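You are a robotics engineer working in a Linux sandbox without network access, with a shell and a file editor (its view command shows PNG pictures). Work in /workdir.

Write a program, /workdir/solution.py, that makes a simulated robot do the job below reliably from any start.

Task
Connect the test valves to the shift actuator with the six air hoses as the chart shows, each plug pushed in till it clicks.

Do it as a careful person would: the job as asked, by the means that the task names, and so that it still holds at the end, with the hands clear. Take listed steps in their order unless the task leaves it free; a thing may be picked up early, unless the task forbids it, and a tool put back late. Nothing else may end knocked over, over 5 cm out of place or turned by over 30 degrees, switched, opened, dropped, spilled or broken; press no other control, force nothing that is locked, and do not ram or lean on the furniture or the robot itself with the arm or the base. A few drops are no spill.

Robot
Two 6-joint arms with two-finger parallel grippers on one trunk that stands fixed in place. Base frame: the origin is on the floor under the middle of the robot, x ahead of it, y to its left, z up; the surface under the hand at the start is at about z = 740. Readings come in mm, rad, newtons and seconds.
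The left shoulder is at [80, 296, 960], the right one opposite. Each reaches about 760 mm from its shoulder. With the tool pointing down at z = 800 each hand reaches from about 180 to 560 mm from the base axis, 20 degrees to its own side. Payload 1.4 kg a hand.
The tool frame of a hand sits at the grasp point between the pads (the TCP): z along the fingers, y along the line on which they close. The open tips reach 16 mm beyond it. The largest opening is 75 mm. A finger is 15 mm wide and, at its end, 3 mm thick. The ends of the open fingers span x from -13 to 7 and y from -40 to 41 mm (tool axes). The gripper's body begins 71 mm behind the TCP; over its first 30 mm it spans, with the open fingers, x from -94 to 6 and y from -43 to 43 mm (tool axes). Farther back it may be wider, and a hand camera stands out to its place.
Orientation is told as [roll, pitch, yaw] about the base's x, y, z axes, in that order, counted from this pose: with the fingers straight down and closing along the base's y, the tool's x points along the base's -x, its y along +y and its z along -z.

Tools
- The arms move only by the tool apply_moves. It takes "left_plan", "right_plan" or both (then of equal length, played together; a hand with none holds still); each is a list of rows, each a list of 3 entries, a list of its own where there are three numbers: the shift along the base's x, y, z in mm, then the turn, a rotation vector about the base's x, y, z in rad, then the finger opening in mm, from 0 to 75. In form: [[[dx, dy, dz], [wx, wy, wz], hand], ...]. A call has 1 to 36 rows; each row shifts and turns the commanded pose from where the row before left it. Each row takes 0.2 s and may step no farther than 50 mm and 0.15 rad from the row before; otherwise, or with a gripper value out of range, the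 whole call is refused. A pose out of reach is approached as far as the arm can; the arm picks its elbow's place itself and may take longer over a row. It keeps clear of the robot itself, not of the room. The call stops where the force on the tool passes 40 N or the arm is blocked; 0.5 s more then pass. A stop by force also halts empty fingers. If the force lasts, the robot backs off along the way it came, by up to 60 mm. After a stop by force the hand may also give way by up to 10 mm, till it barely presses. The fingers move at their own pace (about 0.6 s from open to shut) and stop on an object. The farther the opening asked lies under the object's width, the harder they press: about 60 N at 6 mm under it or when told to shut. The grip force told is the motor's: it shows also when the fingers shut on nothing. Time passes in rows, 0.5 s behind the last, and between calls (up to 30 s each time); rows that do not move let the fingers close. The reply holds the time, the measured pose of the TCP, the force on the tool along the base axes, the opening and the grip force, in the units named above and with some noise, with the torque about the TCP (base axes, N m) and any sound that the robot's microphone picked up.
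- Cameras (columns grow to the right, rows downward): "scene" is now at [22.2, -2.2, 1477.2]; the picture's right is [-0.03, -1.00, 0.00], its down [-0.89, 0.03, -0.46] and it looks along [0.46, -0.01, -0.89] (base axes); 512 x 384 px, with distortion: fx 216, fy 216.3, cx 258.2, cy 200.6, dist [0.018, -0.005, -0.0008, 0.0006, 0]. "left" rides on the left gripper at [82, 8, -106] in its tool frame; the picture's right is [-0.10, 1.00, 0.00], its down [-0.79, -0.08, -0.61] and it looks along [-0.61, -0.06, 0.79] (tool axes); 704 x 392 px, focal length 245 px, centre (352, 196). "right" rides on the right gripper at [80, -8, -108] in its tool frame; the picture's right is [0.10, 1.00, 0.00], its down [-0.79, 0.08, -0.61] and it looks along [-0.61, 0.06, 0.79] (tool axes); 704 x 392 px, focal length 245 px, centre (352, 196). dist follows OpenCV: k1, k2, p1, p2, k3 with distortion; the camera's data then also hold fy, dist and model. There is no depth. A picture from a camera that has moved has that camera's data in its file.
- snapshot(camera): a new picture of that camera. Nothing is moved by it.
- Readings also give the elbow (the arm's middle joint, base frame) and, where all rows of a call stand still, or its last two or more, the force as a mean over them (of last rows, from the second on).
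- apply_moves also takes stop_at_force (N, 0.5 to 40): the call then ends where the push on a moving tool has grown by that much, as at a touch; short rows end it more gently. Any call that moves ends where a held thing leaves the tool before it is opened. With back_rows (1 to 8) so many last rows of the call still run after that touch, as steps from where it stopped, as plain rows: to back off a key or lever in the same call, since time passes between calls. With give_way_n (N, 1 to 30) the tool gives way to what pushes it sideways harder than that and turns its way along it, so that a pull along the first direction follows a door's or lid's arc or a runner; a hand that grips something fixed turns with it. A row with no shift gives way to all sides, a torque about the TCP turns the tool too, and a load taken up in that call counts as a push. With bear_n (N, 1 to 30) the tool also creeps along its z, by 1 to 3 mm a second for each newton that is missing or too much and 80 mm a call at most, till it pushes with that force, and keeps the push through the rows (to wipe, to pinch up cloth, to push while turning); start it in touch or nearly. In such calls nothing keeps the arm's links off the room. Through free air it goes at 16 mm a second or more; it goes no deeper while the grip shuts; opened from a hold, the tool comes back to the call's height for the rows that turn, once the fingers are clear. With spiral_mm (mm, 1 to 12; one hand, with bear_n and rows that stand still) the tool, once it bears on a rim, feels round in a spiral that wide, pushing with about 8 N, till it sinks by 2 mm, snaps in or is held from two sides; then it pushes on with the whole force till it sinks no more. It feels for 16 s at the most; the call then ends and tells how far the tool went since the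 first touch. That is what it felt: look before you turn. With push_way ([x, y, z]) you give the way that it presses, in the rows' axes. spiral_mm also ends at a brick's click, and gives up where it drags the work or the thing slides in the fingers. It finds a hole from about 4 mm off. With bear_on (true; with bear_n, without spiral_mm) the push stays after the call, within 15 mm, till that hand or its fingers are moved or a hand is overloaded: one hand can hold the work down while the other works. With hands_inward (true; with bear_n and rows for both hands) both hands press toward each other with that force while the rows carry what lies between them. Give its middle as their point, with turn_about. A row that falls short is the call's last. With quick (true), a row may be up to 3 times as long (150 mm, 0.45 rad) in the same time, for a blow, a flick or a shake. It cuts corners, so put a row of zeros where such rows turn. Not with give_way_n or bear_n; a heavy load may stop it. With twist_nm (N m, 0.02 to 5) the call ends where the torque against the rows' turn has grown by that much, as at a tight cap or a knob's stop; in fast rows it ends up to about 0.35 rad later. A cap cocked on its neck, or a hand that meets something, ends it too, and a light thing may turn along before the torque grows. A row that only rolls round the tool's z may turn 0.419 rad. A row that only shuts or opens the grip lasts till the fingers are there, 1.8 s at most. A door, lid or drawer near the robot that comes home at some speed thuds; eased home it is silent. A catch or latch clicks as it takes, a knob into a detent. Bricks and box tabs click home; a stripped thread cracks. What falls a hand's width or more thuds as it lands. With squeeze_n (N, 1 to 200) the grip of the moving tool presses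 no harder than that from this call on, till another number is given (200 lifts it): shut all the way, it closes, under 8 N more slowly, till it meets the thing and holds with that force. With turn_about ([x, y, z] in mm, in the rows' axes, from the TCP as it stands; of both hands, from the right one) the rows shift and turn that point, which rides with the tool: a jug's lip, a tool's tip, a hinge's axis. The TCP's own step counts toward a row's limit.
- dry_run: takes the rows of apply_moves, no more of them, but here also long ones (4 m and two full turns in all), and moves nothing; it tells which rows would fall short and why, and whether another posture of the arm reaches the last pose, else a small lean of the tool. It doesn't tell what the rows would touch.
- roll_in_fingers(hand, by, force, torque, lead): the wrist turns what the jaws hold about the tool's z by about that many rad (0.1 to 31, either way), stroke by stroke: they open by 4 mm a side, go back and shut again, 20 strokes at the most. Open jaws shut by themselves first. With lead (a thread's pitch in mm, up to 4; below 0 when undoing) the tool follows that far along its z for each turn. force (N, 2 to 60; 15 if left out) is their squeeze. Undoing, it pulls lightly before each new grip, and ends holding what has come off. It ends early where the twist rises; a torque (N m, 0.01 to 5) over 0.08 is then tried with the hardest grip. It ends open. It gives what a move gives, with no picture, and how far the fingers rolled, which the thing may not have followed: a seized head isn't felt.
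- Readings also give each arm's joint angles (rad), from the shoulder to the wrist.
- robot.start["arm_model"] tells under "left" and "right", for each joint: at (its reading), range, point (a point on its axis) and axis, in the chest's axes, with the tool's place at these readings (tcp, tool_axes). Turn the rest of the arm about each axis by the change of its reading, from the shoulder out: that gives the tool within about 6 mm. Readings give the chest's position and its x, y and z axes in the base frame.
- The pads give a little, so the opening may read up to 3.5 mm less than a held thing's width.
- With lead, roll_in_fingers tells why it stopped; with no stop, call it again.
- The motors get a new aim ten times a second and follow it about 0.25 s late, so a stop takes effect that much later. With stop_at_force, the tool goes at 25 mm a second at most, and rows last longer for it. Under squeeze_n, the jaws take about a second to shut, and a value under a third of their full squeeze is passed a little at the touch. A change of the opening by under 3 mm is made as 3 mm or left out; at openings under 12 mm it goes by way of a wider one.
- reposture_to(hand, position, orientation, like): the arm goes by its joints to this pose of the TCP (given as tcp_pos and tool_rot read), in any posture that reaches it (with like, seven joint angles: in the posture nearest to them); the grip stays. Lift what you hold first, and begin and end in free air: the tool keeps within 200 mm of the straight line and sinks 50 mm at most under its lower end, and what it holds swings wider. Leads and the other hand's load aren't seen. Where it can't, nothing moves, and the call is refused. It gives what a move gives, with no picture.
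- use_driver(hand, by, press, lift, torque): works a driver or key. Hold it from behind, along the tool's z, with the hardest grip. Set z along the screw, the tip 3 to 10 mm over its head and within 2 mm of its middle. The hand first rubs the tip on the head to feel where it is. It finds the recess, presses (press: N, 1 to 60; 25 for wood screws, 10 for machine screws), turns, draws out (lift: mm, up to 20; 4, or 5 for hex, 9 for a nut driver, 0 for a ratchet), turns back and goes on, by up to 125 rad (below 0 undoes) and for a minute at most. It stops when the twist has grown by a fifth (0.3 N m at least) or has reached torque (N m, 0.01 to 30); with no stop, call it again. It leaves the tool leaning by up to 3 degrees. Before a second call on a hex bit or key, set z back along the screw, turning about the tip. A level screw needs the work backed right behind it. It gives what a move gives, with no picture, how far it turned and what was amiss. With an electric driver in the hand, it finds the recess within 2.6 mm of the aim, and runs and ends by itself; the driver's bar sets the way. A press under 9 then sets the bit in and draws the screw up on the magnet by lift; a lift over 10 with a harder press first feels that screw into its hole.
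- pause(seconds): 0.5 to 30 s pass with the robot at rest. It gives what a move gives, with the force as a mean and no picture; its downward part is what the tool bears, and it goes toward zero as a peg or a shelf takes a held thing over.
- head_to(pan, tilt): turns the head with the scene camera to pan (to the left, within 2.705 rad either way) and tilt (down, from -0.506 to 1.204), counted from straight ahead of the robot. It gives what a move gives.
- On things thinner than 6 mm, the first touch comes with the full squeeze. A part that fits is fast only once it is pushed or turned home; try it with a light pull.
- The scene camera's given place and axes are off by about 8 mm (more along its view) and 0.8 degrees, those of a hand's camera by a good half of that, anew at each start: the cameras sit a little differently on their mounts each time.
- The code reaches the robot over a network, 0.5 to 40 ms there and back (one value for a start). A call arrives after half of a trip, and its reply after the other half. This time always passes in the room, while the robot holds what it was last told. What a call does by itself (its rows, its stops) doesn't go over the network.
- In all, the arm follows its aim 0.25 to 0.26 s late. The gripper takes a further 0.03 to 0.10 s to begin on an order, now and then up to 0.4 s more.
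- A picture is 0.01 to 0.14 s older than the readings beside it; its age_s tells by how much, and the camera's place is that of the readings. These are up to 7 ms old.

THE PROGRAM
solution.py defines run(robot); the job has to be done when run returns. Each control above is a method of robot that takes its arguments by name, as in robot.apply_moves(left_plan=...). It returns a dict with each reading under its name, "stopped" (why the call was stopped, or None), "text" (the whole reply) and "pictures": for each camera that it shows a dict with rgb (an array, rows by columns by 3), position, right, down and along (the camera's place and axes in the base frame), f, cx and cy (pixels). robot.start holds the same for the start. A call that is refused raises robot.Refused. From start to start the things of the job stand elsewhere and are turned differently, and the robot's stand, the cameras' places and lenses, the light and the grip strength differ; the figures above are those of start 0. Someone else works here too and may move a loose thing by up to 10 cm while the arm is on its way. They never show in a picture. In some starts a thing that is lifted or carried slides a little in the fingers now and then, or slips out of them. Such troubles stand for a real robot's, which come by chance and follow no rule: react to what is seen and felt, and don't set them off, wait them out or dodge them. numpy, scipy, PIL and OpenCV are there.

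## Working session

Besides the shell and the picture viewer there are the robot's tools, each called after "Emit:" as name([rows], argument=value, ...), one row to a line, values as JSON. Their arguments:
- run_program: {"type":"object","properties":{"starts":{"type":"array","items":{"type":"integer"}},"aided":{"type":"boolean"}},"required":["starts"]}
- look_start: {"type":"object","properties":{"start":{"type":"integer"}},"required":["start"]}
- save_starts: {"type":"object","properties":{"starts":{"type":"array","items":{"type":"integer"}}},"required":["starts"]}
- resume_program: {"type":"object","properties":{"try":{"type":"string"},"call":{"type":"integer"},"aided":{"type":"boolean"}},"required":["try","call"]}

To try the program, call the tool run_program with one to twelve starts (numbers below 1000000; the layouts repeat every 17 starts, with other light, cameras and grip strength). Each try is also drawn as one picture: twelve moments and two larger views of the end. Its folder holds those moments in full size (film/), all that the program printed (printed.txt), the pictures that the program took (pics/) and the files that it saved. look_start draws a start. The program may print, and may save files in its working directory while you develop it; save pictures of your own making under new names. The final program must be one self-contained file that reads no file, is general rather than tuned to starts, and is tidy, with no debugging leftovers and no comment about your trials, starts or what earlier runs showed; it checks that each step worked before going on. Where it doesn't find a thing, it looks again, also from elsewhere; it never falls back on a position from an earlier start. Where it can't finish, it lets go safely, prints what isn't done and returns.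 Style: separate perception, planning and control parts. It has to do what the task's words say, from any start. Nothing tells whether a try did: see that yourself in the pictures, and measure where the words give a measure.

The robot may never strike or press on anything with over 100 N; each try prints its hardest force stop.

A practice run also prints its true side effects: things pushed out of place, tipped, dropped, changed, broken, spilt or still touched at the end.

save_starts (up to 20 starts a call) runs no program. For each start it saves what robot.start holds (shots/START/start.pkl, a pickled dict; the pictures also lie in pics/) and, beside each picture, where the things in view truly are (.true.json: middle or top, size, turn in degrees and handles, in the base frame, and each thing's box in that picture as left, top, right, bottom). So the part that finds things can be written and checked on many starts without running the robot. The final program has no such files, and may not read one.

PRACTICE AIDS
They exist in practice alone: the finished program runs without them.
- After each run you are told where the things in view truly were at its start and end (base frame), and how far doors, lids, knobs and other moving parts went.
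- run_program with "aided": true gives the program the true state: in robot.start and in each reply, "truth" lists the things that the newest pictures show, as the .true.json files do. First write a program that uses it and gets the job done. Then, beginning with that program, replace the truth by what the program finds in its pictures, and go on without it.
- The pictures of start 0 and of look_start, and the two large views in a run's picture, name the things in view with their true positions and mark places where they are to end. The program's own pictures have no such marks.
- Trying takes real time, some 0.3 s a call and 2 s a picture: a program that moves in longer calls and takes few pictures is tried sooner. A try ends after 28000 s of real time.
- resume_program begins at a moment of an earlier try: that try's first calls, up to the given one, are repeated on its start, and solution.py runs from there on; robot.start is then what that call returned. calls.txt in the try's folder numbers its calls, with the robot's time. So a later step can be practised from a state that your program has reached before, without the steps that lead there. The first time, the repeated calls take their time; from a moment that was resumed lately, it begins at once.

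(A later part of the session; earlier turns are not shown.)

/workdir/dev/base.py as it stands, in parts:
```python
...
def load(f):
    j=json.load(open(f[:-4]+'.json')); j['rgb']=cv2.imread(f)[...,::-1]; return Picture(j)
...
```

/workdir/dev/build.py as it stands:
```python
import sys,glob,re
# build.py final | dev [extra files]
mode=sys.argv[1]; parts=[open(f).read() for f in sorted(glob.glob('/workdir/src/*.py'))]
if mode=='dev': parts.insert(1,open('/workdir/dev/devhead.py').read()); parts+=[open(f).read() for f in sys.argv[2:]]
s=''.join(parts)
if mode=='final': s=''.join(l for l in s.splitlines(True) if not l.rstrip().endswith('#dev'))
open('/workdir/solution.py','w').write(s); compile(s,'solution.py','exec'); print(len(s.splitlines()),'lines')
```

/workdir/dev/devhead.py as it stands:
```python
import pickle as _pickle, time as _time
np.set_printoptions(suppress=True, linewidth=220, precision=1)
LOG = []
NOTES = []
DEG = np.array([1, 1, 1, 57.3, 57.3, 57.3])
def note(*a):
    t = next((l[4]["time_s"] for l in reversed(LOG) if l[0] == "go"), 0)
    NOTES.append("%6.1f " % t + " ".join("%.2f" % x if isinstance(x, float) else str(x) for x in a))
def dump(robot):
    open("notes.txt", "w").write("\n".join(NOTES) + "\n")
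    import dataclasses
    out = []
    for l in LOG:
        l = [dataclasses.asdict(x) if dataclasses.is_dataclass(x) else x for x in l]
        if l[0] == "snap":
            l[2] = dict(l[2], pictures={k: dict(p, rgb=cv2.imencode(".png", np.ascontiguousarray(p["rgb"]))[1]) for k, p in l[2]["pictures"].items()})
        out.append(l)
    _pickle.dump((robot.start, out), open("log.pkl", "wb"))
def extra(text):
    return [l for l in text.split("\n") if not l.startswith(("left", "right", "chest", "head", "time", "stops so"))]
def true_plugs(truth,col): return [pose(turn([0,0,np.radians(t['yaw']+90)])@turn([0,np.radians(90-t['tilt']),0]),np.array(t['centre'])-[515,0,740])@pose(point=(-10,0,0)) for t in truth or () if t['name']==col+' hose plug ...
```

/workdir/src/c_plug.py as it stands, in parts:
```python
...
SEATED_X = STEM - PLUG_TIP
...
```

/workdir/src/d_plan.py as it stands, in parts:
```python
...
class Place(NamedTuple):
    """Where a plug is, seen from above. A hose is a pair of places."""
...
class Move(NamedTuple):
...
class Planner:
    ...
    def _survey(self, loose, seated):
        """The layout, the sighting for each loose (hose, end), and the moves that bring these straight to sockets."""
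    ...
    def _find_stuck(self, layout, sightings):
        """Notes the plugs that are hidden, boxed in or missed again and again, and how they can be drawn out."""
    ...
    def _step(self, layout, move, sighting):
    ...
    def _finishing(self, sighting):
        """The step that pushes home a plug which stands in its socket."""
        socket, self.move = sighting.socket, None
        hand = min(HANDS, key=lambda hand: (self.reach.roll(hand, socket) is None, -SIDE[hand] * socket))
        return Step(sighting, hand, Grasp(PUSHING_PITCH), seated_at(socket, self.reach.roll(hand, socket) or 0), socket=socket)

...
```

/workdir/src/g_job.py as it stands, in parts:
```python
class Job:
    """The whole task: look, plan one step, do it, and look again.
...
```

```bash
cd /workdir && cat src/c_plug.py src/c_trail.py; cat dev/base.py dev/sum.py dev/steps.py
```

```text
# A plug's frame lies in the middle of its coloured body, with x toward the tip.
NOTHING, BRASS, PAINT = range(3)
PLUG_TIP, PLUG_RADIUS, STEM = 31.0, 8.0, 14.0
SEATED_X = STEM - PLUG_TIP
PLUG_PARTS = np.array([(17, 30, 2.5, BRASS), (11, 17, 7.8, BRASS), (-10.3, 11, 7.8, PAINT),
                       (-18, -10.3, 3.8, PAINT), (-45, -18, 2, PAINT)])


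def plug_stuff(eye, points):
    """What of a plug is seen from `eye` toward the points, all in the plug's frame."""
    rays = (points - eye)[:, None]
    back, front, radius, stuff = PLUG_PARTS.T
    square = (rays[..., 1:] ** 2).sum(-1)
    nearest = -(rays[..., 1:] @ eye[1:]) / square
    depth = nearest ** 2 - (eye[1:] @ eye[1:] - radius ** 2) / square
    half = np.sqrt(np.maximum(depth, 0))
    ends = (np.array([back, front])[:, None] - eye[0]) / (rays[..., 0] + 1e-9)
    enter, leave = np.maximum(nearest - half, ends.min(0)), np.minimum(nearest + half, ends.max(0))
    enter[enter >= leave] = np.inf
    return np.where(np.isfinite(enter.min(1)), stuff[enter.argmin(1)], NOTHING).astype(int)


PLUG_SIDES = np.array([(x, 2.5) for x in range(19, 29, 2)] + [(x, 7.9) for x in range(-9, 17, 2)]
                      + [(-14, 3.7), (-16, 3.7)])
PLUG_RIMS = np.array([(17, 8.0), (11, 8.0), (-10.4, 7.7)])
CLOSE_RIMS = np.array([(x, 7.9, side * angle) for side in (-1, 1) for x, arc in (
    (16.5, (0.45, 1.0, 4)), (10.3, (0.1, 1.25, 7)), (-9.9, (1.3, 2.6, 8))) for angle in np.linspace(*arc)])
# A plug that tips in the fingers turns about this point.
PIVOT = pose(point=(15, 0, 10))
PLUG_TOP = grid(np.arange(-9, 9), np.arange(-5, 6), 6)
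LEAD = 0.25
PLUG_WAKE = np.array([[(x, share * (x + 12), -4) for x in range(-55, -28, 3)] for share in np.linspace(-0.5, 0.5, 21)])
PLUG_FLANKS = grid(np.arange(-18, 14), [-14, -12, 12, 14], 4)
PLUG_AROUND = grid(np.arange(-50, 55), np.arange(-24, 25), 0)


def on_cylinders(eye, x, radius, angle, lengthwise=False):
    """Points on a plug's edges, `angle` round from the side that faces the eye, and directions across them."""
    sine, cosine = np.sin(angle + np.arctan2(eye[1], eye[2])), np.cos(angle + np.arctan2(eye[1], eye[2]))
    points = np.stack([x, radius * sine, radius * cosine], 1)
    along = np.where(np.reshape(lengthwise, (-1, 1)), [1, 0, 0], np.stack([0 * x, cosine, -sine], 1))
    normals = np.cross(along, points - eye)
    return points, normals / np.linalg.norm(normals, axis=1, keepdims=True)


def plug_outline(eye):
    """Points on the edges that show from `eye`, their outward directions, and the stuff inside and outside."""
    away = max(np.hypot(eye[1], eye[2]), 9.0)
    edges = [(x, radius, angle, 0) for x, radius in PLUG_RIMS for angle in np.linspace(-np.pi, np.pi, 33)[1:]]
    edges += [(x, radius, side * np.arccos(radius / away), 1) for x, radius in PLUG_SIDES for side in (-1, 1)]
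    x, radius, angle, lengthwise = np.array(edges).T
    points, normals = on_cylinders(eye, x, radius, angle, lengthwise)
    inner, close, outer, beyond = (plug_stuff(eye, points + k * normals) for k in (-1.2, -0.4, 0.4, 1.2))
    keep = (close != outer) & (close == inner) & (outer == beyond) & ~((x == 17) & (np.abs(angle) < 0.3))
    normals[inner < outer] *= -1
    return points[keep], normals[keep], np.maximum(inner, outer)[keep], np.minimum(inner, outer)[keep]


def strongest_edges(steps, slopes, weights=1.0):
    """For each row of slopes, taken between the steps, where the steepest one lies and how steep it is."""
    best = (slopes * weights)[:, 1:-1].argmax(1) + 1
    around = np.take_along_axis(slopes, best[:, None] + [-1, 0, 1], 1)
    return steps[best + 1] + 0.5 * np.clip([peak_offset(*three) for three in around], -1, 1), np.maximum(around[:, 1], 0)


COLOURS = ("blue", "green", "red", "yellow", "white", "orange")
# Mixes of red, green and blue in which each stuff is brighter than what lies round it, also in the shade.
TINTS = {"blue": (-1, 0, 1), "green": (-0.5, 1, -0.5), "red": (1, -1, 0), "yellow": (0, 1, -1),
         "white": (0, 0, 1), "orange": (1, -1, 0), "brass": (1, 0, -1)}


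def colour_maps(rgb):
    """For each colour and for brass, how much each pixel looks like it. Brass is duller than yellow and orange,
    and the actuator is duller than blue."""
    hue, saturation, value = hsv_of(rgb)
    pale = saturation < 0.25
    usual = float(np.median(np.r_[value[:len(value) // 2][pale[:len(value) // 2]], 1.0]))
    bare = (pale & (np.abs(value - usual) < 0.25 * usual)).astype(np.float32)
    table = (cv2.blur(bare * value, (71, 71)) + 0.05 * usual) / (cv2.blur(bare, (71, 71)) + 0.05)
    bright = (value - table) / np.clip(1.02 - table, 0.02, 0.35 * table + 0.02)
    vivid = np.clip((saturation - 0.25) / 0.25, 0, 1) * np.clip((value - 0.1) / 0.1, 0, 1)
    glare = np.clip((value - 0.93) / 0.05, 0, 1)
    shine = np.clip(bright - 0.5, glare, 1)
    bleached = glare * np.clip((140 - rgb[..., 1] + rgb[..., 2]) / 20, 0, 1)
    bands = {"red": (-15, 11), "orange": (14, 32 + 8 * shine + 22 * bleached), "brass": (32 + 8 * shine, 46 - 4 * shine),
             "yellow": (46 - 4 * shine, 64), "green": (66, 100), "blue": (200, 240)}
    maps = {name: vivid * np.clip(np.minimum(hue - low, high - hue) / 3 + 0.5, 0, 1)
            for name, (low, high) in bands.items()}
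    maps["blue"] *= np.clip((saturation - 0.35) / 0.35, 0, 1)
    return dict(maps, white=(1 - vivid) * np.clip(bright, 0, 1))


def behind_blocks(eye, points):
    """Whether the blocks stand on these points or between them and the eye."""
    bounds = (np.array([[-3, -275, -1], [140, 275, 86]]) - eye) / (points[..., None, :] - eye + 1e-9)
    return bounds.min(-2).max(-1) < np.minimum(bounds.max(-2).min(-1), 1)


TABLE_GRID = grid(np.arange(-350, 150, 3), np.arange(-600, 600, 3), PLUG_RADIUS)


class Trail(NamedTuple):
    """The visible course of a hose from one plug on, a point for each mm. `loads` tells at which of them a hose
    of which colour lies on it, and `free` at which it lies bare with room for the fingers."""
    points: np.ndarray
    loads: list
    free: np.ndarray


@dataclass(eq=False)
class Sighting:
    """A plug that stands in `socket`, or else lies on the table, perhaps under a hose of the colour `cover`.
    Without a score it is hidden, and only supposed to lie where its hose is last seen."""
    colour: str
    plug: np.ndarray
    score: float
    cover: str | None = None
    socket: float | None = None
    trail: Trail | None = None


class PlugSight:
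    """Finds plugs in one picture. `camera` is the camera's pose in the frame that the plugs are given in."""

    def __init__(self, picture, camera):
        self.picture, self.camera = picture, camera
        self.rgb = picture.rgb.astype(np.float32)
        self.maps = colour_maps(self.rgb)

    def _outline(self, plug):
        """The outline's points, pixels, outward pixel steps for one mm, and the stuff inside and outside."""
        camera = inverse(plug) @ self.camera
        points, normals, inner, outer = plug_outline(camera[:3, 3])
        pixels = self.picture.pixels(points, camera)
        return points, pixels, self.picture.pixels(points + normals, camera) - pixels, inner, outer

    def _contrast(self, colour, inside, outside, inner, outer):
        """How well the colours at these pixels, a row for each point of the outline, match the plug's."""
        paint, brass = (sample(self.maps[name], inside) - sample(self.maps[name], outside) for name in (colour, "brass"))
        return np.where((inner == BRASS)[:, None], brass, np.where((outer == BRASS)[:, None], (paint - brass) / 2, paint))

    def slide(self, colour, plug, reach):
        """The best match of the outline within `reach` mm across the view: its score and the plug's pose."""
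        _, pixels, out, inner, outer = self._outline(plug)
        depth = carry(inverse(self.camera), plug[:3, 3])[2]
        if depth < 40:
            return -1.0, plug
        steps = np.arange(-reach, reach + 0.1, 1.5 if reach > 3 else 1.0)
        shifts = np.stack(np.meshgrid(steps, steps), -1).reshape(-1, 2)
        spots = pixels[:, None] + shifts * self.picture.focal / depth
        scores = self._contrast(colour, spots - 1.8 * out[:, None], spots + 1.8 * out[:, None], inner, outer).mean(0)
        return scores.max(), nudged(plug, np.r_[self.camera[:3, :2] @ shifts[scores.argmax()], 0, 0, 0])

    def _drawn_to(self, edges, across, noise, points, plug, expected, spread):
        """The pose that brings the points onto the edges. `spread` bounds its step from `expected`, in its axes."""
        def misfit(step):
            moved = self.picture.pixels(points, inverse(expected @ nudged(np.eye(4), step)) @ self.camera)
            return ((moved - edges) * across).sum(1) / noise

        step, _ = robust_fit(misfit, step_between(np.eye(4), inverse(expected) @ plug), spread, 1.5, np.zeros(6), 4)
        return expected @ nudged(np.eye(4), step)

    def on_table(self, colour, plug):
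        """The score and pose of a plug that lies on the table about where `plug` shows."""
        eye = self.camera[:3, 3]
        ray = plug[:3, 3] - eye
        plug = level = lying_at(eye + ray * (PLUG_RADIUS - eye[2]) / min(ray[2], -1.0), heading_of(plug))
        for search in (3.0, 2.0, 1.5):
            points, pixels, out, inner, outer = self._outline(plug)
            across = out / np.linalg.norm(out, axis=1, keepdims=True)
            steps = np.arange(-search - 1, search + 1.1, 0.5)
            spots = pixels[:, None] + steps[:, None] * across[:, None]
            shades = sample(self.rgb, spots)
            fitting = self._contrast(colour, spots - 1.5 * across[:, None], spots + 1.5 * across[:, None], inner, outer)
            offsets, slopes = strongest_edges(steps, np.linalg.norm(shades[:, 2:] - shades[:, :-2], axis=-1),
                                              0.3 + np.maximum(fitting[:, 1:-1], 0))
            plug = self._drawn_to(pixels + offsets[:, None] * across, across, (0.25 + 6 / (slopes + 0.1)) * search / 1.5,
                                  points, plug, level, [8, 8, 0.7, 0.001, 0.01, 0.3])
        return self.slide(colour, plug, 0)[0], plug

    def _rims(self, plug):
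        """The points, pixels and outward directions of the rims that show from close behind."""
        camera = inverse(plug) @ self.camera
        points, normals = on_cylinders(camera[:3, 3], *CLOSE_RIMS.T)
        normals *= np.sign((normals * points)[:, 1:].sum(1, keepdims=True))
        pixels = self.picture.pixels(points, camera)
        out = self.picture.pixels(points + normals, camera) - pixels
        return points, pixels, out / np.linalg.norm(out, axis=1, keepdims=True)

    def close_up(self, colour, expected, reach, spread, tilts=(0.0,)):
        """The score, pose and tilt of a plug between the fingers, within `reach` pixels of where it is expected.
        The view from behind tells its tilt and its place along its axis only roughly: `spread` bounds the step."""
        brass, paint = (np.maximum(self.rgb @ np.float32(TINTS[name]), 0) for name in ("brass", colour))
        shifts = grid(*(np.arange(-r, r + 1) for r in reach), 0).reshape(-1, 3)[:, :2]

        def tint(spots):
            return np.where(CLOSE_RIMS[:, :1] > 15, sample(brass, spots), sample(paint, spots))

        def moved(step):
            return expected @ nudged(PIVOT, step[:6]) @ inverse(PIVOT)

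        def best_shift(tilt):
            _, pixels, out = self._rims(moved(np.r_[0, 0, 0, 0, tilt, 0]))
            inside, outside = (tint((pixels + k * out)[:, None] + shifts) for k in (-1.5, 1.5))
            scores = np.clip((inside - outside) / (inside + outside + 20) / 0.4, -1, 1).mean(0)
            merits = scores + 0.5 * np.clip((inside - outside) / 150, -1, 1).mean(0)
            return merits.max(), scores[merits.argmax()], shifts[merits.argmax()], tilt

        def misfit(step):
            """The last entry of the step is by how many pixels the colour bleeds past the rims."""
            return (((self.picture.pixels(points, inverse(moved(step)) @ self.camera) - edges) * out).sum(1) + step[6]) / noise

        _, score, shift, tilt = max(map(best_shift, tilts), key=lambda found: found[0])
        shift = shift / self.picture.focal * carry(inverse(self.camera), expected[:3, 3])[2]
        step = np.r_[expected[:3, :3].T @ self.camera[:3, :2] @ shift, 0, tilt, 0, 0]
        centre = np.r_[0, 0, 0, 0, tilt * (len(tilts) == 1), 0, 0]
        for search in (2.5, 2.0, 1.5):
            points, pixels, out = self._rims(moved(step))
            steps = np.arange(-search - 1, search + 1.1, 0.5)
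            tints = tint(pixels[:, None] + steps[:, None] * out[:, None])
            offsets, slopes = strongest_edges(steps, tints[:, :-2] - tints[:, 2:])
            edges, noise = pixels + offsets[:, None] * out, 0.25 + 3 / (slopes + 0.1)
            step, _ = robust_fit(misfit, step, [*spread, 0.001, 0.1 if len(tilts) > 1 else 0.005, 0.02, 1.0], 1.5, centre, 4)
        return score, moved(step), step[4]

    def _shown(self, colour, plug, points):
        """How much of a colour shows at these points of a plug's frame."""
        return sample(self.maps[colour], self.picture.pixels(carry(plug, points), self.camera))

    def _lead(self, colour, plug):
        """How clearly a hose leaves the plug's tail, which tells it from the tip where that is hidden."""
        return self._shown(colour, plug, PLUG_WAKE).max(0).mean()

    def cover(self, colour, plug):
        """The colour of another hose that shows both on this plug and beside it, or None."""
        share, other = max((min(self._shown(other, plug, PLUG_TOP).mean(), 2 * self._shown(other, plug, PLUG_FLANKS).mean()),
                            other) for other in COLOURS if other != colour)
        return other if share > 0.05 else None

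    def clutter(self, colour, plug):
        """Which points of PLUG_AROUND are hidden by other hoses that reach beyond the plug, or by the blocks."""
        own, beside = self._shown(colour, plug, PLUG_AROUND), np.abs(PLUG_AROUND[..., 1]) > 10
        hoses = [cv2.blur(self._shown(other, plug, PLUG_AROUND) - own, (3, 3)) > 0.55 for other in COLOURS]
        blocks = behind_blocks(self.camera[:3, 3], carry(plug, PLUG_AROUND))
        return np.any([blocks, *(hose for hose in hoses if (hose & beside).sum() > 25)], 0)

    def hose_at(self, colour, hold):
        """The frame `hold` shifted sideways onto the hose of this colour that runs along its x, or None."""
        offsets = np.arange(-15, 16)
        shown = ndimage.uniform_filter1d(self._shown(colour, hold, grid(np.arange(-8, 9), offsets, 2 - PLUG_RADIUS)).mean(1), 3)
        return hold @ pose(point=(0, offsets[shown.argmax()], 0)) if shown.max() > 0.3 else None

    def in_socket(self, colour, socket):
        """The plug of this colour that stands in the socket, or None."""
        plugs = [shifted(seated_at(socket), x=-out) for out in range(-1, 12)]
        scores = [self.slide(colour, plug, 0)[0] for plug in plugs]
        plug = plugs[np.argmax(ndimage.gaussian_filter1d(scores, 1.0, mode="nearest"))]
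        score = self.slide(colour, plug, 1)[0]
        return Sighting(colour, plug, score, socket=socket) if score > 0.35 else None

    def find_lying(self, colour, near=None):
        """The plugs of this colour that show whole on the table, or on the part of it near a point."""
        blobs = cv2.blur(sample(self.maps[colour], self.picture.pixels(TABLE_GRID, self.camera)), (5, 5))
        blobs[behind_blocks(self.camera[:3, 3], TABLE_GRID)] = 0
        if near is not None:
            blobs[np.linalg.norm(TABLE_GRID - near, axis=-1) > 130] = 0
        found = []
        for _ in range(8):
            _, strength, _, (u, v) = cv2.minMaxLoc(blobs)
            if strength < 0.42:
                break
            cv2.circle(blobs, (u, v), 6, 0, -1)
            trials = [self.slide(colour, lying_at(TABLE_GRID[v, u], heading), 7.5)
                      for heading in np.linspace(-np.pi, np.pi, 24, endpoint=False)]
            score, plug = max(trials, key=lambda trial: trial[0] + LEAD * self._lead(colour, trial[1]))
            if score > 0.25:
                score, plug = self.on_table(colour, plug)
                if score > 0.35 and self.picture.holds(self._outline(plug)[1]).all():
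                    found.append(Sighting(colour, plug, score, self.cover(colour, plug)))
        return distinct(found)


def lying_at(point, heading):
    return pose(turn([0, 0, heading]), [point[0], point[1], PLUG_RADIUS])


def seated_at(socket, roll=0.0):
    return pose(turn([roll, 0, 0]), [SEATED_X, socket, SOCKET_Z])


def heading_of(plug):
    return np.arctan2(plug[1, 0], plug[0, 0])


def apart(one, other):
    return np.linalg.norm(one[:3, 3] - other[:3, 3])


def distinct(sightings):
    """The best sighting of each plug, the clearest first."""
    kept = []
    for sighting in sorted(sightings, key=lambda sighting: -sighting.score):
        if all(apart(sighting.plug, other.plug) > (20 if sighting.colour == other.colour else 12) for other in kept):
            kept.append(sighting)
    return kept


class Overview:
    """The table as seen from above, put together from the pictures of both hands. Points are complex numbers."""

    CELL, CORNER, STRIDE = 1.5, -380 - 540j, 4
    POINTS = grid(np.arange(CORNER.real, 120, CELL), np.arange(CORNER.imag, 540, CELL), 3)
    BENDS = np.linspace(-0.45, 0.45, 7)

    def __init__(self, sights):
        self.maps = {colour: np.zeros(self.POINTS.shape[:2], np.float32) for colour in COLOURS}
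        for sight in sights:
            eye, pixels = sight.camera[:3, 3], sight.picture.pixels(self.POINTS, sight.camera)
            shown = sight.picture.holds(pixels) & (self.POINTS[..., 1] * eye[1] >= 0) & ~behind_blocks(eye, self.POINTS)
            for colour in COLOURS:
                self.maps[colour][shown] = sample(sight.maps[colour], pixels)[shown]
        self.maps["white"][self.POINTS[..., 0] < TABLE_EDGE + 12] = 0

    def _at(self, image, points):
        cells = (np.atleast_2d(points) - self.CORNER) / self.CELL
        return sample(image, np.stack([cells.real, cells.imag], -1)).reshape(np.shape(points))

    def _lines(self, colour):
        """The map of a colour without its broad patches."""
        disc = cv2.getStructuringElement(cv2.MORPH_ELLIPSE, (9, 9))
        return cv2.GaussianBlur(cv2.morphologyEx(self.maps[colour], cv2.MORPH_TOPHAT, disc), (0, 0), 0.7)

    def _follow(self, colour, start, headings=np.linspace(-np.pi, np.pi, 24)):
        """The smooth path from a point that keeps best to the lines of a colour and never meets itself."""
        lines, paths, merits = self._lines(colour), np.full((len(headings), 1), start), np.zeros(len(headings))
        best = 0.0, paths[0]
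        for _ in range(420 // self.STRIDE):
            turned = headings[:, None] + self.BENDS
            points = paths[:, -1:] + self.STRIDE * np.exp(1j * turned)
            gains = (merits[:, None] + self._at(lines, points) - 0.15 - 2.5 * self.BENDS ** 2).ravel()
            order, points, turned = np.argsort(-gains), points.ravel(), turned.ravel()
            cells = np.c_[points.real / 2.5, points.imag / 2.5, turned / 0.3][order].round() @ [1e6, 1e3, 1]
            kept = order[np.sort(np.unique(cells, return_index=True)[1])[:300]]
            paths, headings = np.c_[paths[kept // len(self.BENDS)], points[kept]], turned[kept]
            merits = gains[kept] - (np.abs(paths[:, :-4] - paths[:, -1:]) < 5).any(1)
            best = max(best, (merits.max(), paths[merits.argmax()]), key=lambda found: found[0])
        return best[1]

    def _surveyed(self, colour, path):
        points = np.interp(np.arange(0, len(path), 1 / self.STRIDE), range(len(path)), path)
        own, others = self._at(self.maps[colour], points), [other for other in COLOURS if other != colour]
        loads = []
        for other in others:
            above = np.maximum(self._at(self.maps[other], points) - own - 0.2, 0) * (own < 0.4)
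            spans = ndimage.find_objects(ndimage.label(ndimage.maximum_filter1d(above, 9))[0])
            loads += [((span.start + span.stop) / 2, other) for span, in spans if above[span].sum() > 1]
        foreign = np.max([self.maps[other] for other in others], 0) - cv2.dilate(self.maps[colour], np.ones((3, 3)))
        room = np.float32(ndimage.distance_transform_edt(foreign < 0.4)) * self.CELL
        free = (self._at(room, points) > 18) & (ndimage.uniform_filter1d(own, 15) > 0.3)
        return Trail(np.c_[points.real, points.imag], loads, free)

    def trail(self, sighting):
        tail, backward = carry(sighting.plug, [-18, 0, 0]), heading_of(sighting.plug) + np.pi + self.BENDS
        return self._surveyed(sighting.colour, self._follow(sighting.colour, complex(*tail[:2]), backward))

    def hidden_plug(self, colour, mates):
        """The plug at that end of a hose which is farther from its plugs that show, or None if the hose doesn't."""
        lines = self._lines(colour)
        seed = complex(*cv2.minMaxLoc(lines * cv2.blur(lines, (21, 21)))[3]) * self.CELL + self.CORNER
        path = self._follow(colour, self._follow(colour, seed)[-1])
        if len(path) < 15:
            return None
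        path = max(path, path[::-1], key=lambda way: sum(abs(way[0] - complex(*mate[:2, 3])) for mate in mates))
        heading = np.angle(path[0] - path[3])
        middle = path[0] + 15 * np.exp(1j * heading)
        return Sighting(colour, lying_at((middle.real, middle.imag), heading), 0.0, trail=self._surveyed(colour, path))
import pickle,json,time,glob,sys,os
for _f in sorted(glob.glob('/workdir/src/*.py')): exec(open(_f).read())
exec(open('/workdir/dev/devhead.py').read())
RIG0=pose(point=(515,0,740))
def load(f):
    j=json.load(open(f[:-4]+'.json')); j['rgb']=cv2.imread(f)[...,::-1]; return Picture(j)
def draw(pic,px,col=(255,0,255),r=30,s=6,c=None,im=None):
    c=np.round(px.mean(0) if c is None else c).astype(int)
    if im is None: im=cv2.resize(cv2.getRectSubPix(pic.rgb[...,::-1].copy(),(2*r+1,2*r+1),(float(c[0]),float(c[1]))),None,fx=s,fy=s,interpolation=cv2.INTER_CUBIC)
    for p in px: cv2.circle(im,tuple(int(v) for v in np.round((p-c+r+.5)*s-.5)),1,col,-1)
    return im
def tile(ims,cols,out,flip=True):
    ims=[i[::-1,::-1] if flip else i for i in ims]
    while len(ims)%cols: ims.append(ims[0]*0)
    cv2.imwrite(out,np.vstack([np.hstack(ims[i:i+cols]) for i in range(0,len(ims),cols)]))

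def read_log(run):
    st,log=pickle.load(open(f'/workdir/runs/{run}/log.pkl','rb')); return st,log
def pic_of(l):
    p=list(l[2]['pictures'].values())[0]; return Picture(dict(p,rgb=cv2.imdecode(p['rgb'],1)))

def cycles(run):
    """For each planning cycle the lookout snapshots (in pairs) and the step that followed."""
    st,log=read_log(run); out=[]; snaps=[]
    for a,b in zip(log,log[1:]):
        if a[0]==b[0]=='snap' and a[1]=='left' and b[1]=='right': snaps+=[a,b]
        if b[0]=='step' and snaps: out.append((snaps,b)); snaps=[]
    return out+([(snaps,None)] if len(snaps)>=4 else [])
# one line per run: the steps with their outcome
import sys,glob,re
for f in sorted(sum((glob.glob(f'/workdir/runs/{p}*/notes.txt') for p in sys.argv[1:]),[])):
    out=[]
    for blk in open(f).read().split(' STEP ')[1:]:
        L=blk.split('\n'); m=re.match(r'(\w)\w+ (\w)\w+ \[(.*?)\] (\S+) \[(.*?)\]',L[0]); t=sum(' touch ' in l for l in L); p=sum(' pushed ' in l for l in L)
        tr=[l[15:] for l in L if 'TROUBLE' in l]; sw=[l.split()[2] for l in L if ' down ' in l]
        short=lambda x:next((v for k,v in {'no longer':'gone',"fingers' way":'way','alone':'width','did not go':'noin','reach':'reach','slipped':'slid','left the tool':'lost','blocked':'blocked','force':'force'}.items() if k in x),x[:25])
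        out.append(m[1]+m[2].upper()+('~' if m[4]=='None' else '')+'%d'%float(m[5].split()[1])+('' if not sw or sw[0]=='0' else 's')+(f'({t},{p})' if t>1 or p>1 else '')+''.join('!'+short(x) for x in tr))
    print(f.split('/')[-2],' '.join(out))
# top-down views (both hand cameras, rear and high) at each planning cycle: steps.py RUN [first] [count] [out]
exec(open('/workdir/dev/base.py').read())
run=sys.argv[1]; a0=int(sys.argv[2]) if len(sys.argv)>2 else 0; n=int(sys.argv[3]) if len(sys.argv)>3 else 18
S=1.9; X,Y=np.meshgrid(np.arange(40,-370,-S),np.arange(490,-490,-S),indexing='ij'); G=np.stack([X,Y,X*0+6],-1)
px=lambda P:(int((490-P[1,3])/S),int((40-P[0,3])/S)); ims=[]
for i,(snaps,l) in enumerate(cycles(run)):
    if not a0<=i<a0+n: continue
    im=np.zeros(G.shape,np.uint8)
    for k in snaps[:4]:
        p=pic_of(k); q=p.pixels(G,k[6]); m=p.holds(q)&(Y*SIDE[k[1]]>=0); im[m]=sample(p.rgb[...,::-1].copy(),q)[m]
    if l: cv2.circle(im,px(l[3]),15,(255,0,255),1); cv2.drawMarker(im,px(l[5]),(255,0,255),0,9)
    cv2.putText(im,f'{i} '+(f'{l[1][0]} {l[2]} {l[4]}' if l else 'end'),(4,208),0,.5,(0,255,255),1); ims.append(im)
tile(ims,3,sys.argv[4] if len(sys.argv)>4 else 'v/m.png',False)
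```

```bash
cd /workdir && ls runs | tail -20 && ls shots && python dev/sum.py 032 && python dev/steps.py 032_start32 0 12 v/m.png
```

```text
029_start4
029_start6
029_start7
029_start8
029_start9
030_start13
030_start14
030_start15
030_start16
030_start3
030_start8
031_start7
032_start20
032_start22
032_start23
032_start25
032_start29
032_start31
032_start32
032_start33
0
1
10
100
11
117
12
13
134
14
15
151
16
168
185
2
202
219
236
3
4
49
5
6
66
7
8
83
9
032_start20 lB250(2,1) rG-131 lB~230 rG~-110 rY-211 lW~-60 lW90 lB-51 lG210 lR170 rY~0 rW-249 lY130!reach lY130!reach lY130!reach rY~0!reach lY130!reach lY130!reach rY~0!reach lY130!reach lY130!reach lY130!reach rY~0s!reach lY130s!way rY~0s!width rY~0!force rY~3 lY130(2,1)
032_start22 rG-131 lW~10 lB250(2,1) rY-211(2,1) lW90 lG210 rW~-120 lB~235 rW~-120 lY130 rW-249(2,1) rB-51 lR170 lR-89 rO-169 rO50
032_start23 lW90 lB~130 rO-169(2,1) rY-211 lB250(2,1) rY~-410 rG-131(2,1) rW-249 lG210 lB-51 lR170 lR-89 rO50 rY130(2,2)
032_start25 lB250 rY~10 lW90(2,1) rO~-250 rY~-90 rO-169 lY130 rO~-290 rO~-330 rO~-410 rG~-30s rY-211 rG-131(2,1) rW-249(2,1) lG210 lB-51 lR170(2,1) lR-89 rO50
032_start29 lB250 rG-131 lW90 rW-249 lB~10 lG210(2,1) rB-51 lR170 lR-89 rY-211(2,1) lY130 rO-169 rO50
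032_start31 lW90 lG~50 rY-211 rY~-350 rG-131 lB250 lW~50 lW~110 rW-249(2,1) lG~170 lG~120 lG~170 lB-51 lG210(2,1) lR170 lR-89 rY130 rO-169 rO50
032_start32 lW90 lB250(2,1) rY-211 rG-131(2,1) lB~130 rY~-170 lB~170 lG~130 lG~30 lW~-71!width lB~170 lB-51(1,3) lG~-79 lR170 lW~30 rW~-120 rG~-90!gone rG~-110!width lG~-116 rW~-180 lW~290 rG~50 lG210(2,1) rY~-170!way lW~-180!way lW~410s lW~-180!blocked lR-89!way
032_start33 lB250 rY-211!width rW-249!width rY-211!width rW-249!width rW~-290!width lB~270 rW~-290!width rW~-309!width rW-249!width rW-249!width rW~-277!width rW-249!width rW-249!width rW~-277!width rW-249!width rW-249!width lW~239 rY~-110!width rG~-70!width rG~-70!width lW~-93 lG210 rW~0!width rW~0!width lW~37 lW90 lG~-57
```

View /workdir/v/m.png

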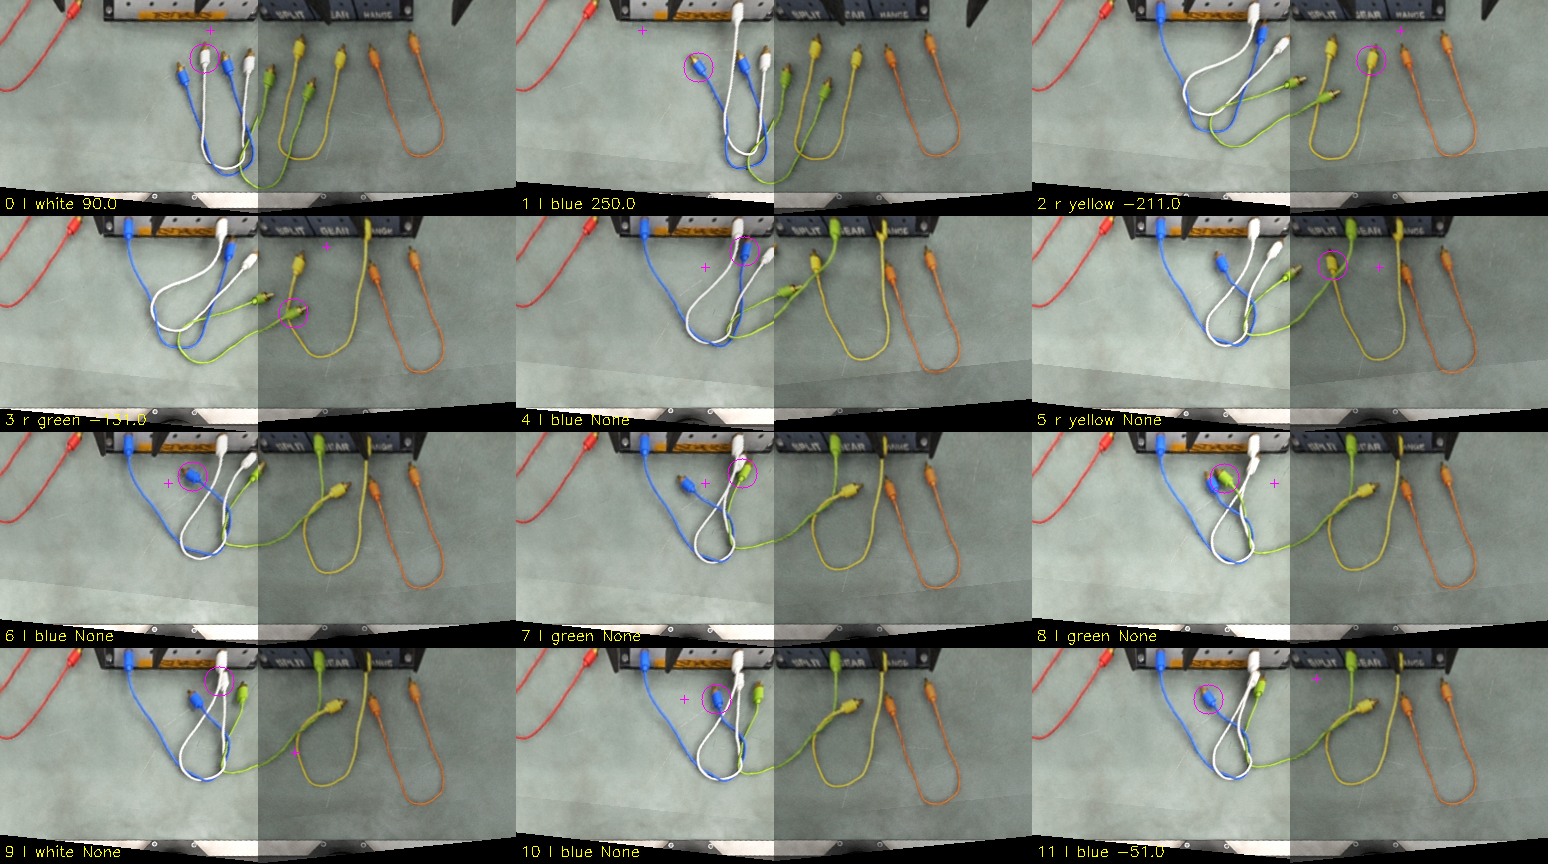

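```bash
cd /workdir && cat dev/zoom.py; python dev/zoom.py 032_start32 0,2,4 -340 0 -150 260 2.0; python - <<'E'
import pickle,glob
for s in (15,49,66,83,100,117,134,151,168,185,202,219,236):
    st=pickle.load(open(f'/workdir/shots/{s}/start.pkl','rb')); print(s,st['left_tcp_pos'],st['right_tcp_pos'],st['left_tool_rot'])
st,_=pickle.load(open('/workdir/runs/030_start15/log.pkl','rb')); print(st['left_tcp_pos'],st['right_tcp_pos'],st['left_tool_rot'])
E
```

```text
# zoom.py RUN cycle x0 x1 y0 y1 [scale] : each lookout picture of a cycle, rectified
exec(open('/workdir/dev/base.py').read())
run=sys.argv[1]; C=cycles(run); x0,x1,y0,y1=map(float,sys.argv[3:7]); S=float(sys.argv[7]) if len(sys.argv)>7 else .5
X,Y=np.meshgrid(np.arange(x1,x0,-S),np.arange(y1,y0,-S),indexing='ij'); G=np.stack([X,Y,X*0+4],-1); ims=[]
for n in map(int,sys.argv[2].split(',')):
  for k in C[n][0][:4]:
    if k[1][0] in os.environ.get('H','lr'):
        p=pic_of(k); q=np.float32(p.pixels(G,k[6])); ims.append(cv2.remap(p.rgb[...,::-1].copy(),q[...,0],q[...,1],cv2.INTER_CUBIC))
tile(ims,int(os.environ.get('N',2)),'v/m.png',False)
15 [329.2, 268.3, 988.8] [287.6, -420.9, 985.1] [0.007, 0.0, -0.004]
49 [316.3, 238.7, 989.2] [287.3, -420.5, 985.8] [0.007, -0.002, -0.005]
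66 [316.4, 234.7, 989.5] [287.0, -420.5, 986.0] [-0.013, 0.002, -0.005]
83 [292.1, 161.3, 989.5] [287.1, -420.3, 985.5] [0.0, -0.002, -0.011]
100 [287.9, 168.7, 989.3] [287.3, -420.4, 986.0] [0.001, -0.002, -0.011]
117 [290.4, 161.8, 989.5] [262.5, -76.3, 989.1] [-0.012, 0.004, -0.009]
134 [321.8, 231.1, 989.3] [261.0, -80.8, 988.6] [0.005, -0.002, -0.005]
151 [287.3, 171.3, 1024.8] [288.0, -420.6, 985.5] [-0.003, -0.002, -0.009]
168 [330.5, 218.7, 989.5] [288.9, -421.7, 985.3] [0.011, -0.005, -0.007]
185 [340.4, 272.5, 989.9] [287.2, -420.6, 985.7] [0.012, -0.002, -0.005]
202 [329.5, 219.7, 989.1] [287.0, -420.5, 986.0] [0.007, -0.002, -0.007]
219 [284.5, 177.3, 1028.1] [288.9, -421.9, 985.4] [0.009, -0.007, -0.009]
236 [324.4, 227.8, 989.4] [288.9, -421.7, 985.2] [0.01, -0.005, -0.007]
[329.2, 268.3, 988.8] [287.6, -420.9, 985.1] [0.007, 0.0, -0.004]
```

View /workdir/v/m.png

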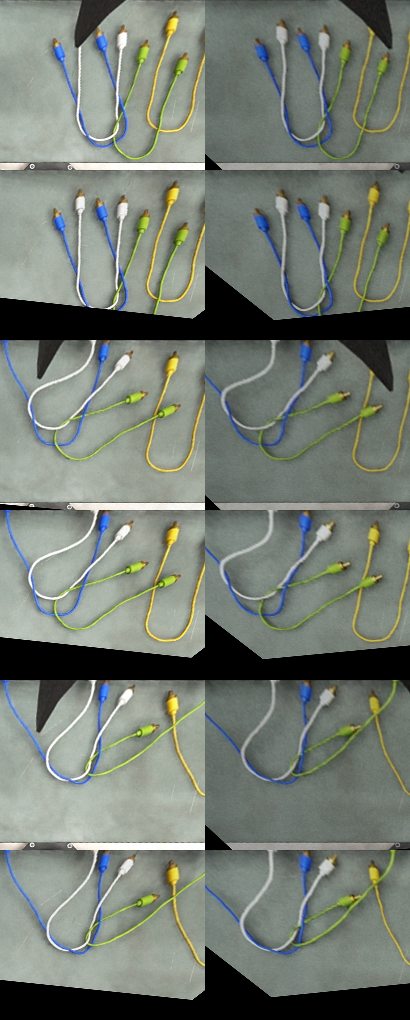

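```bash
cd /workdir && H=l N=3 python dev/zoom.py 032_start32 0,2,4 -340 -60 -40 200 0.5
```

```text
(no output)
```

View /workdir/v/m.png

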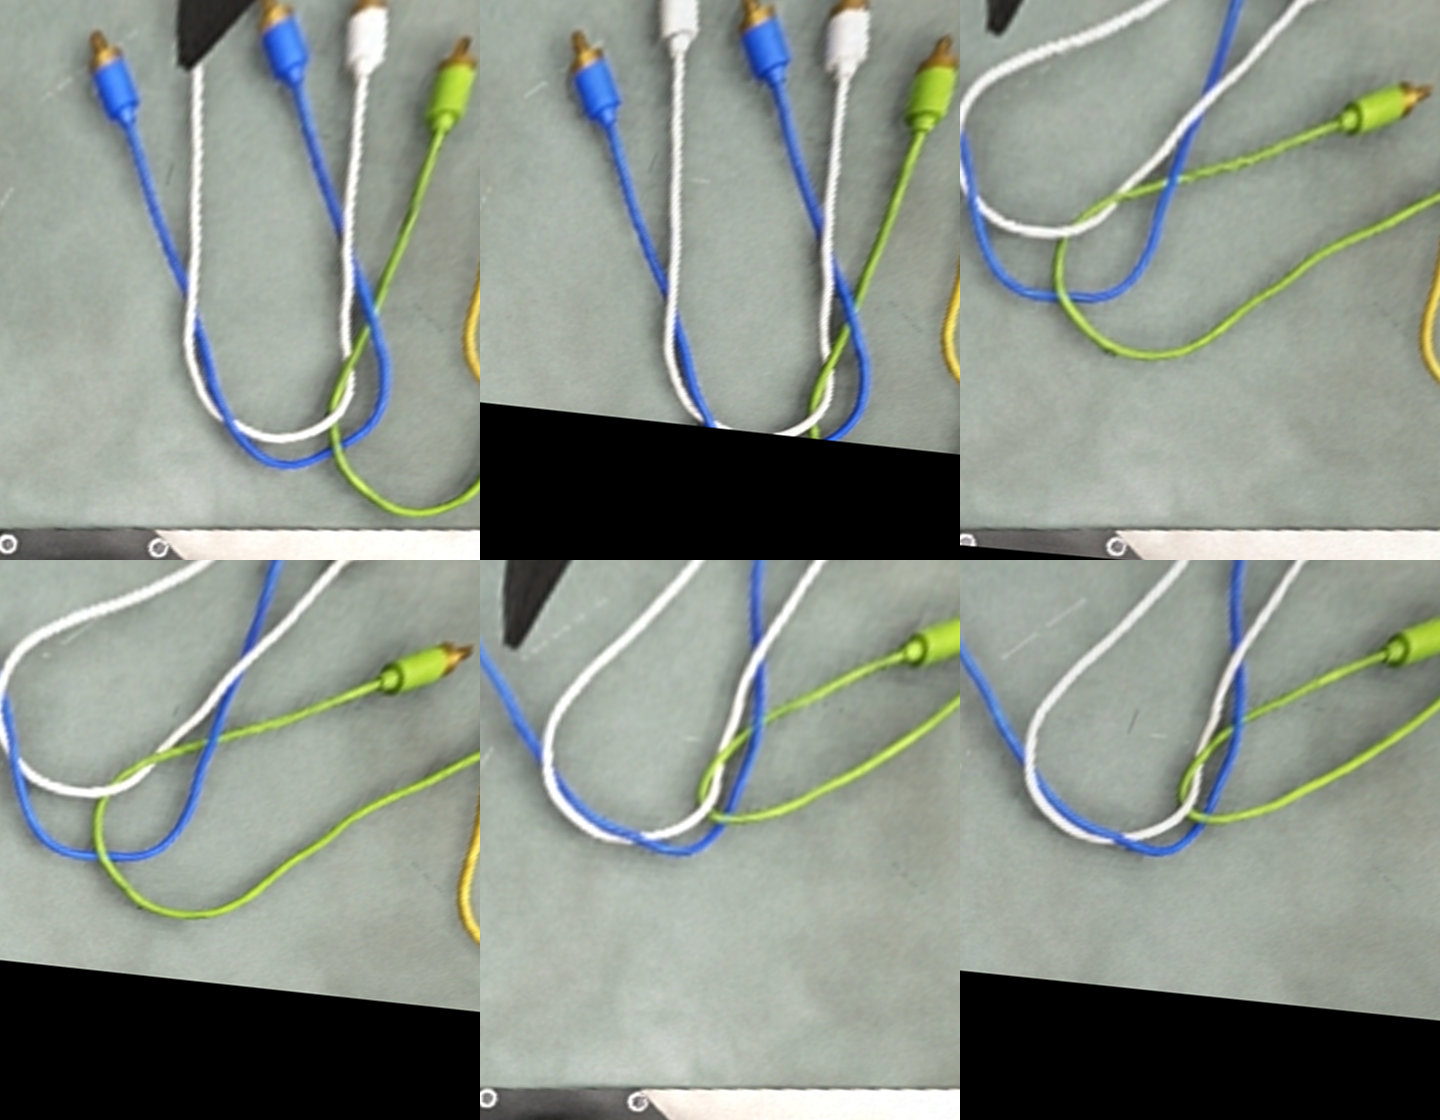

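```bash
cd /workdir && cat > dev/x9.py <<'E'

SCRIPTS = {(316.3, 238.7): "Wl90 Bl250 Yr-211 Wr-249 Br-51 Gr-131 Gl210",
           (316.4, 234.7): "Gr-131 Wl90 Bl250 Yr-211 Gl210 Wr-249 Br-51",
           (292.1, 161.3): "Yr-211 Gr-131 Wr-249 Br-51 Wl90 Gl210 Bl250",
           (287.9, 168.7): "Wl90 Bl250 Yr-211 Gr-131 Wr-249 Br-51 Gl210"}
SCRIPT = []
_Planner, _run = Planner, run
class Planner(_Planner):
    def next_step(self, loose, seated):
        for sighting in loose:
            if sighting.socket is not None:
                return self._finishing(sighting)
        layout, sightings, direct = self._survey(loose, seated)
        self._find_stuck(layout, sightings)
        for word in SCRIPT:
            n = [c[0].upper() for c in self.chart].index(word[0]); end = "lr".index(word[1])
            if (n, end) not in sightings: end = 1 - end
            if (n, end) not in sightings or self.misses[n, end] >= 2: continue
            place = Place(-58, float(word[3:])) if word[2] == "~" else Place(-175, float(word[3:])) if word[2] == "_" else Place(SEATED_X, float(word[2:]), 0, True)
            if place.seated and place.y in seated: continue
            self.move, self.word = Move(n, end, place), word
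            if step := self._step(layout, self.move, sightings[n, end]):
                note("script", word)
                return step
            note("script skips", word)
        self.word = None
        return super().next_step(loose, seated)
    def record(self, step, taken, done):
        if done and self.word in SCRIPT: SCRIPT.remove(self.word)
        super().record(step, taken, done)
def run(robot):
    key = min(SCRIPTS, key=lambda k: math.dist(k, robot.start["left_tcp_pos"][:2]))
    SCRIPT[:] = SCRIPTS[key].split(); Job.STEPS = 20
    _run(robot)
E
python dev/build.py dev dev/x9.py
```

```text
1994 lines
```

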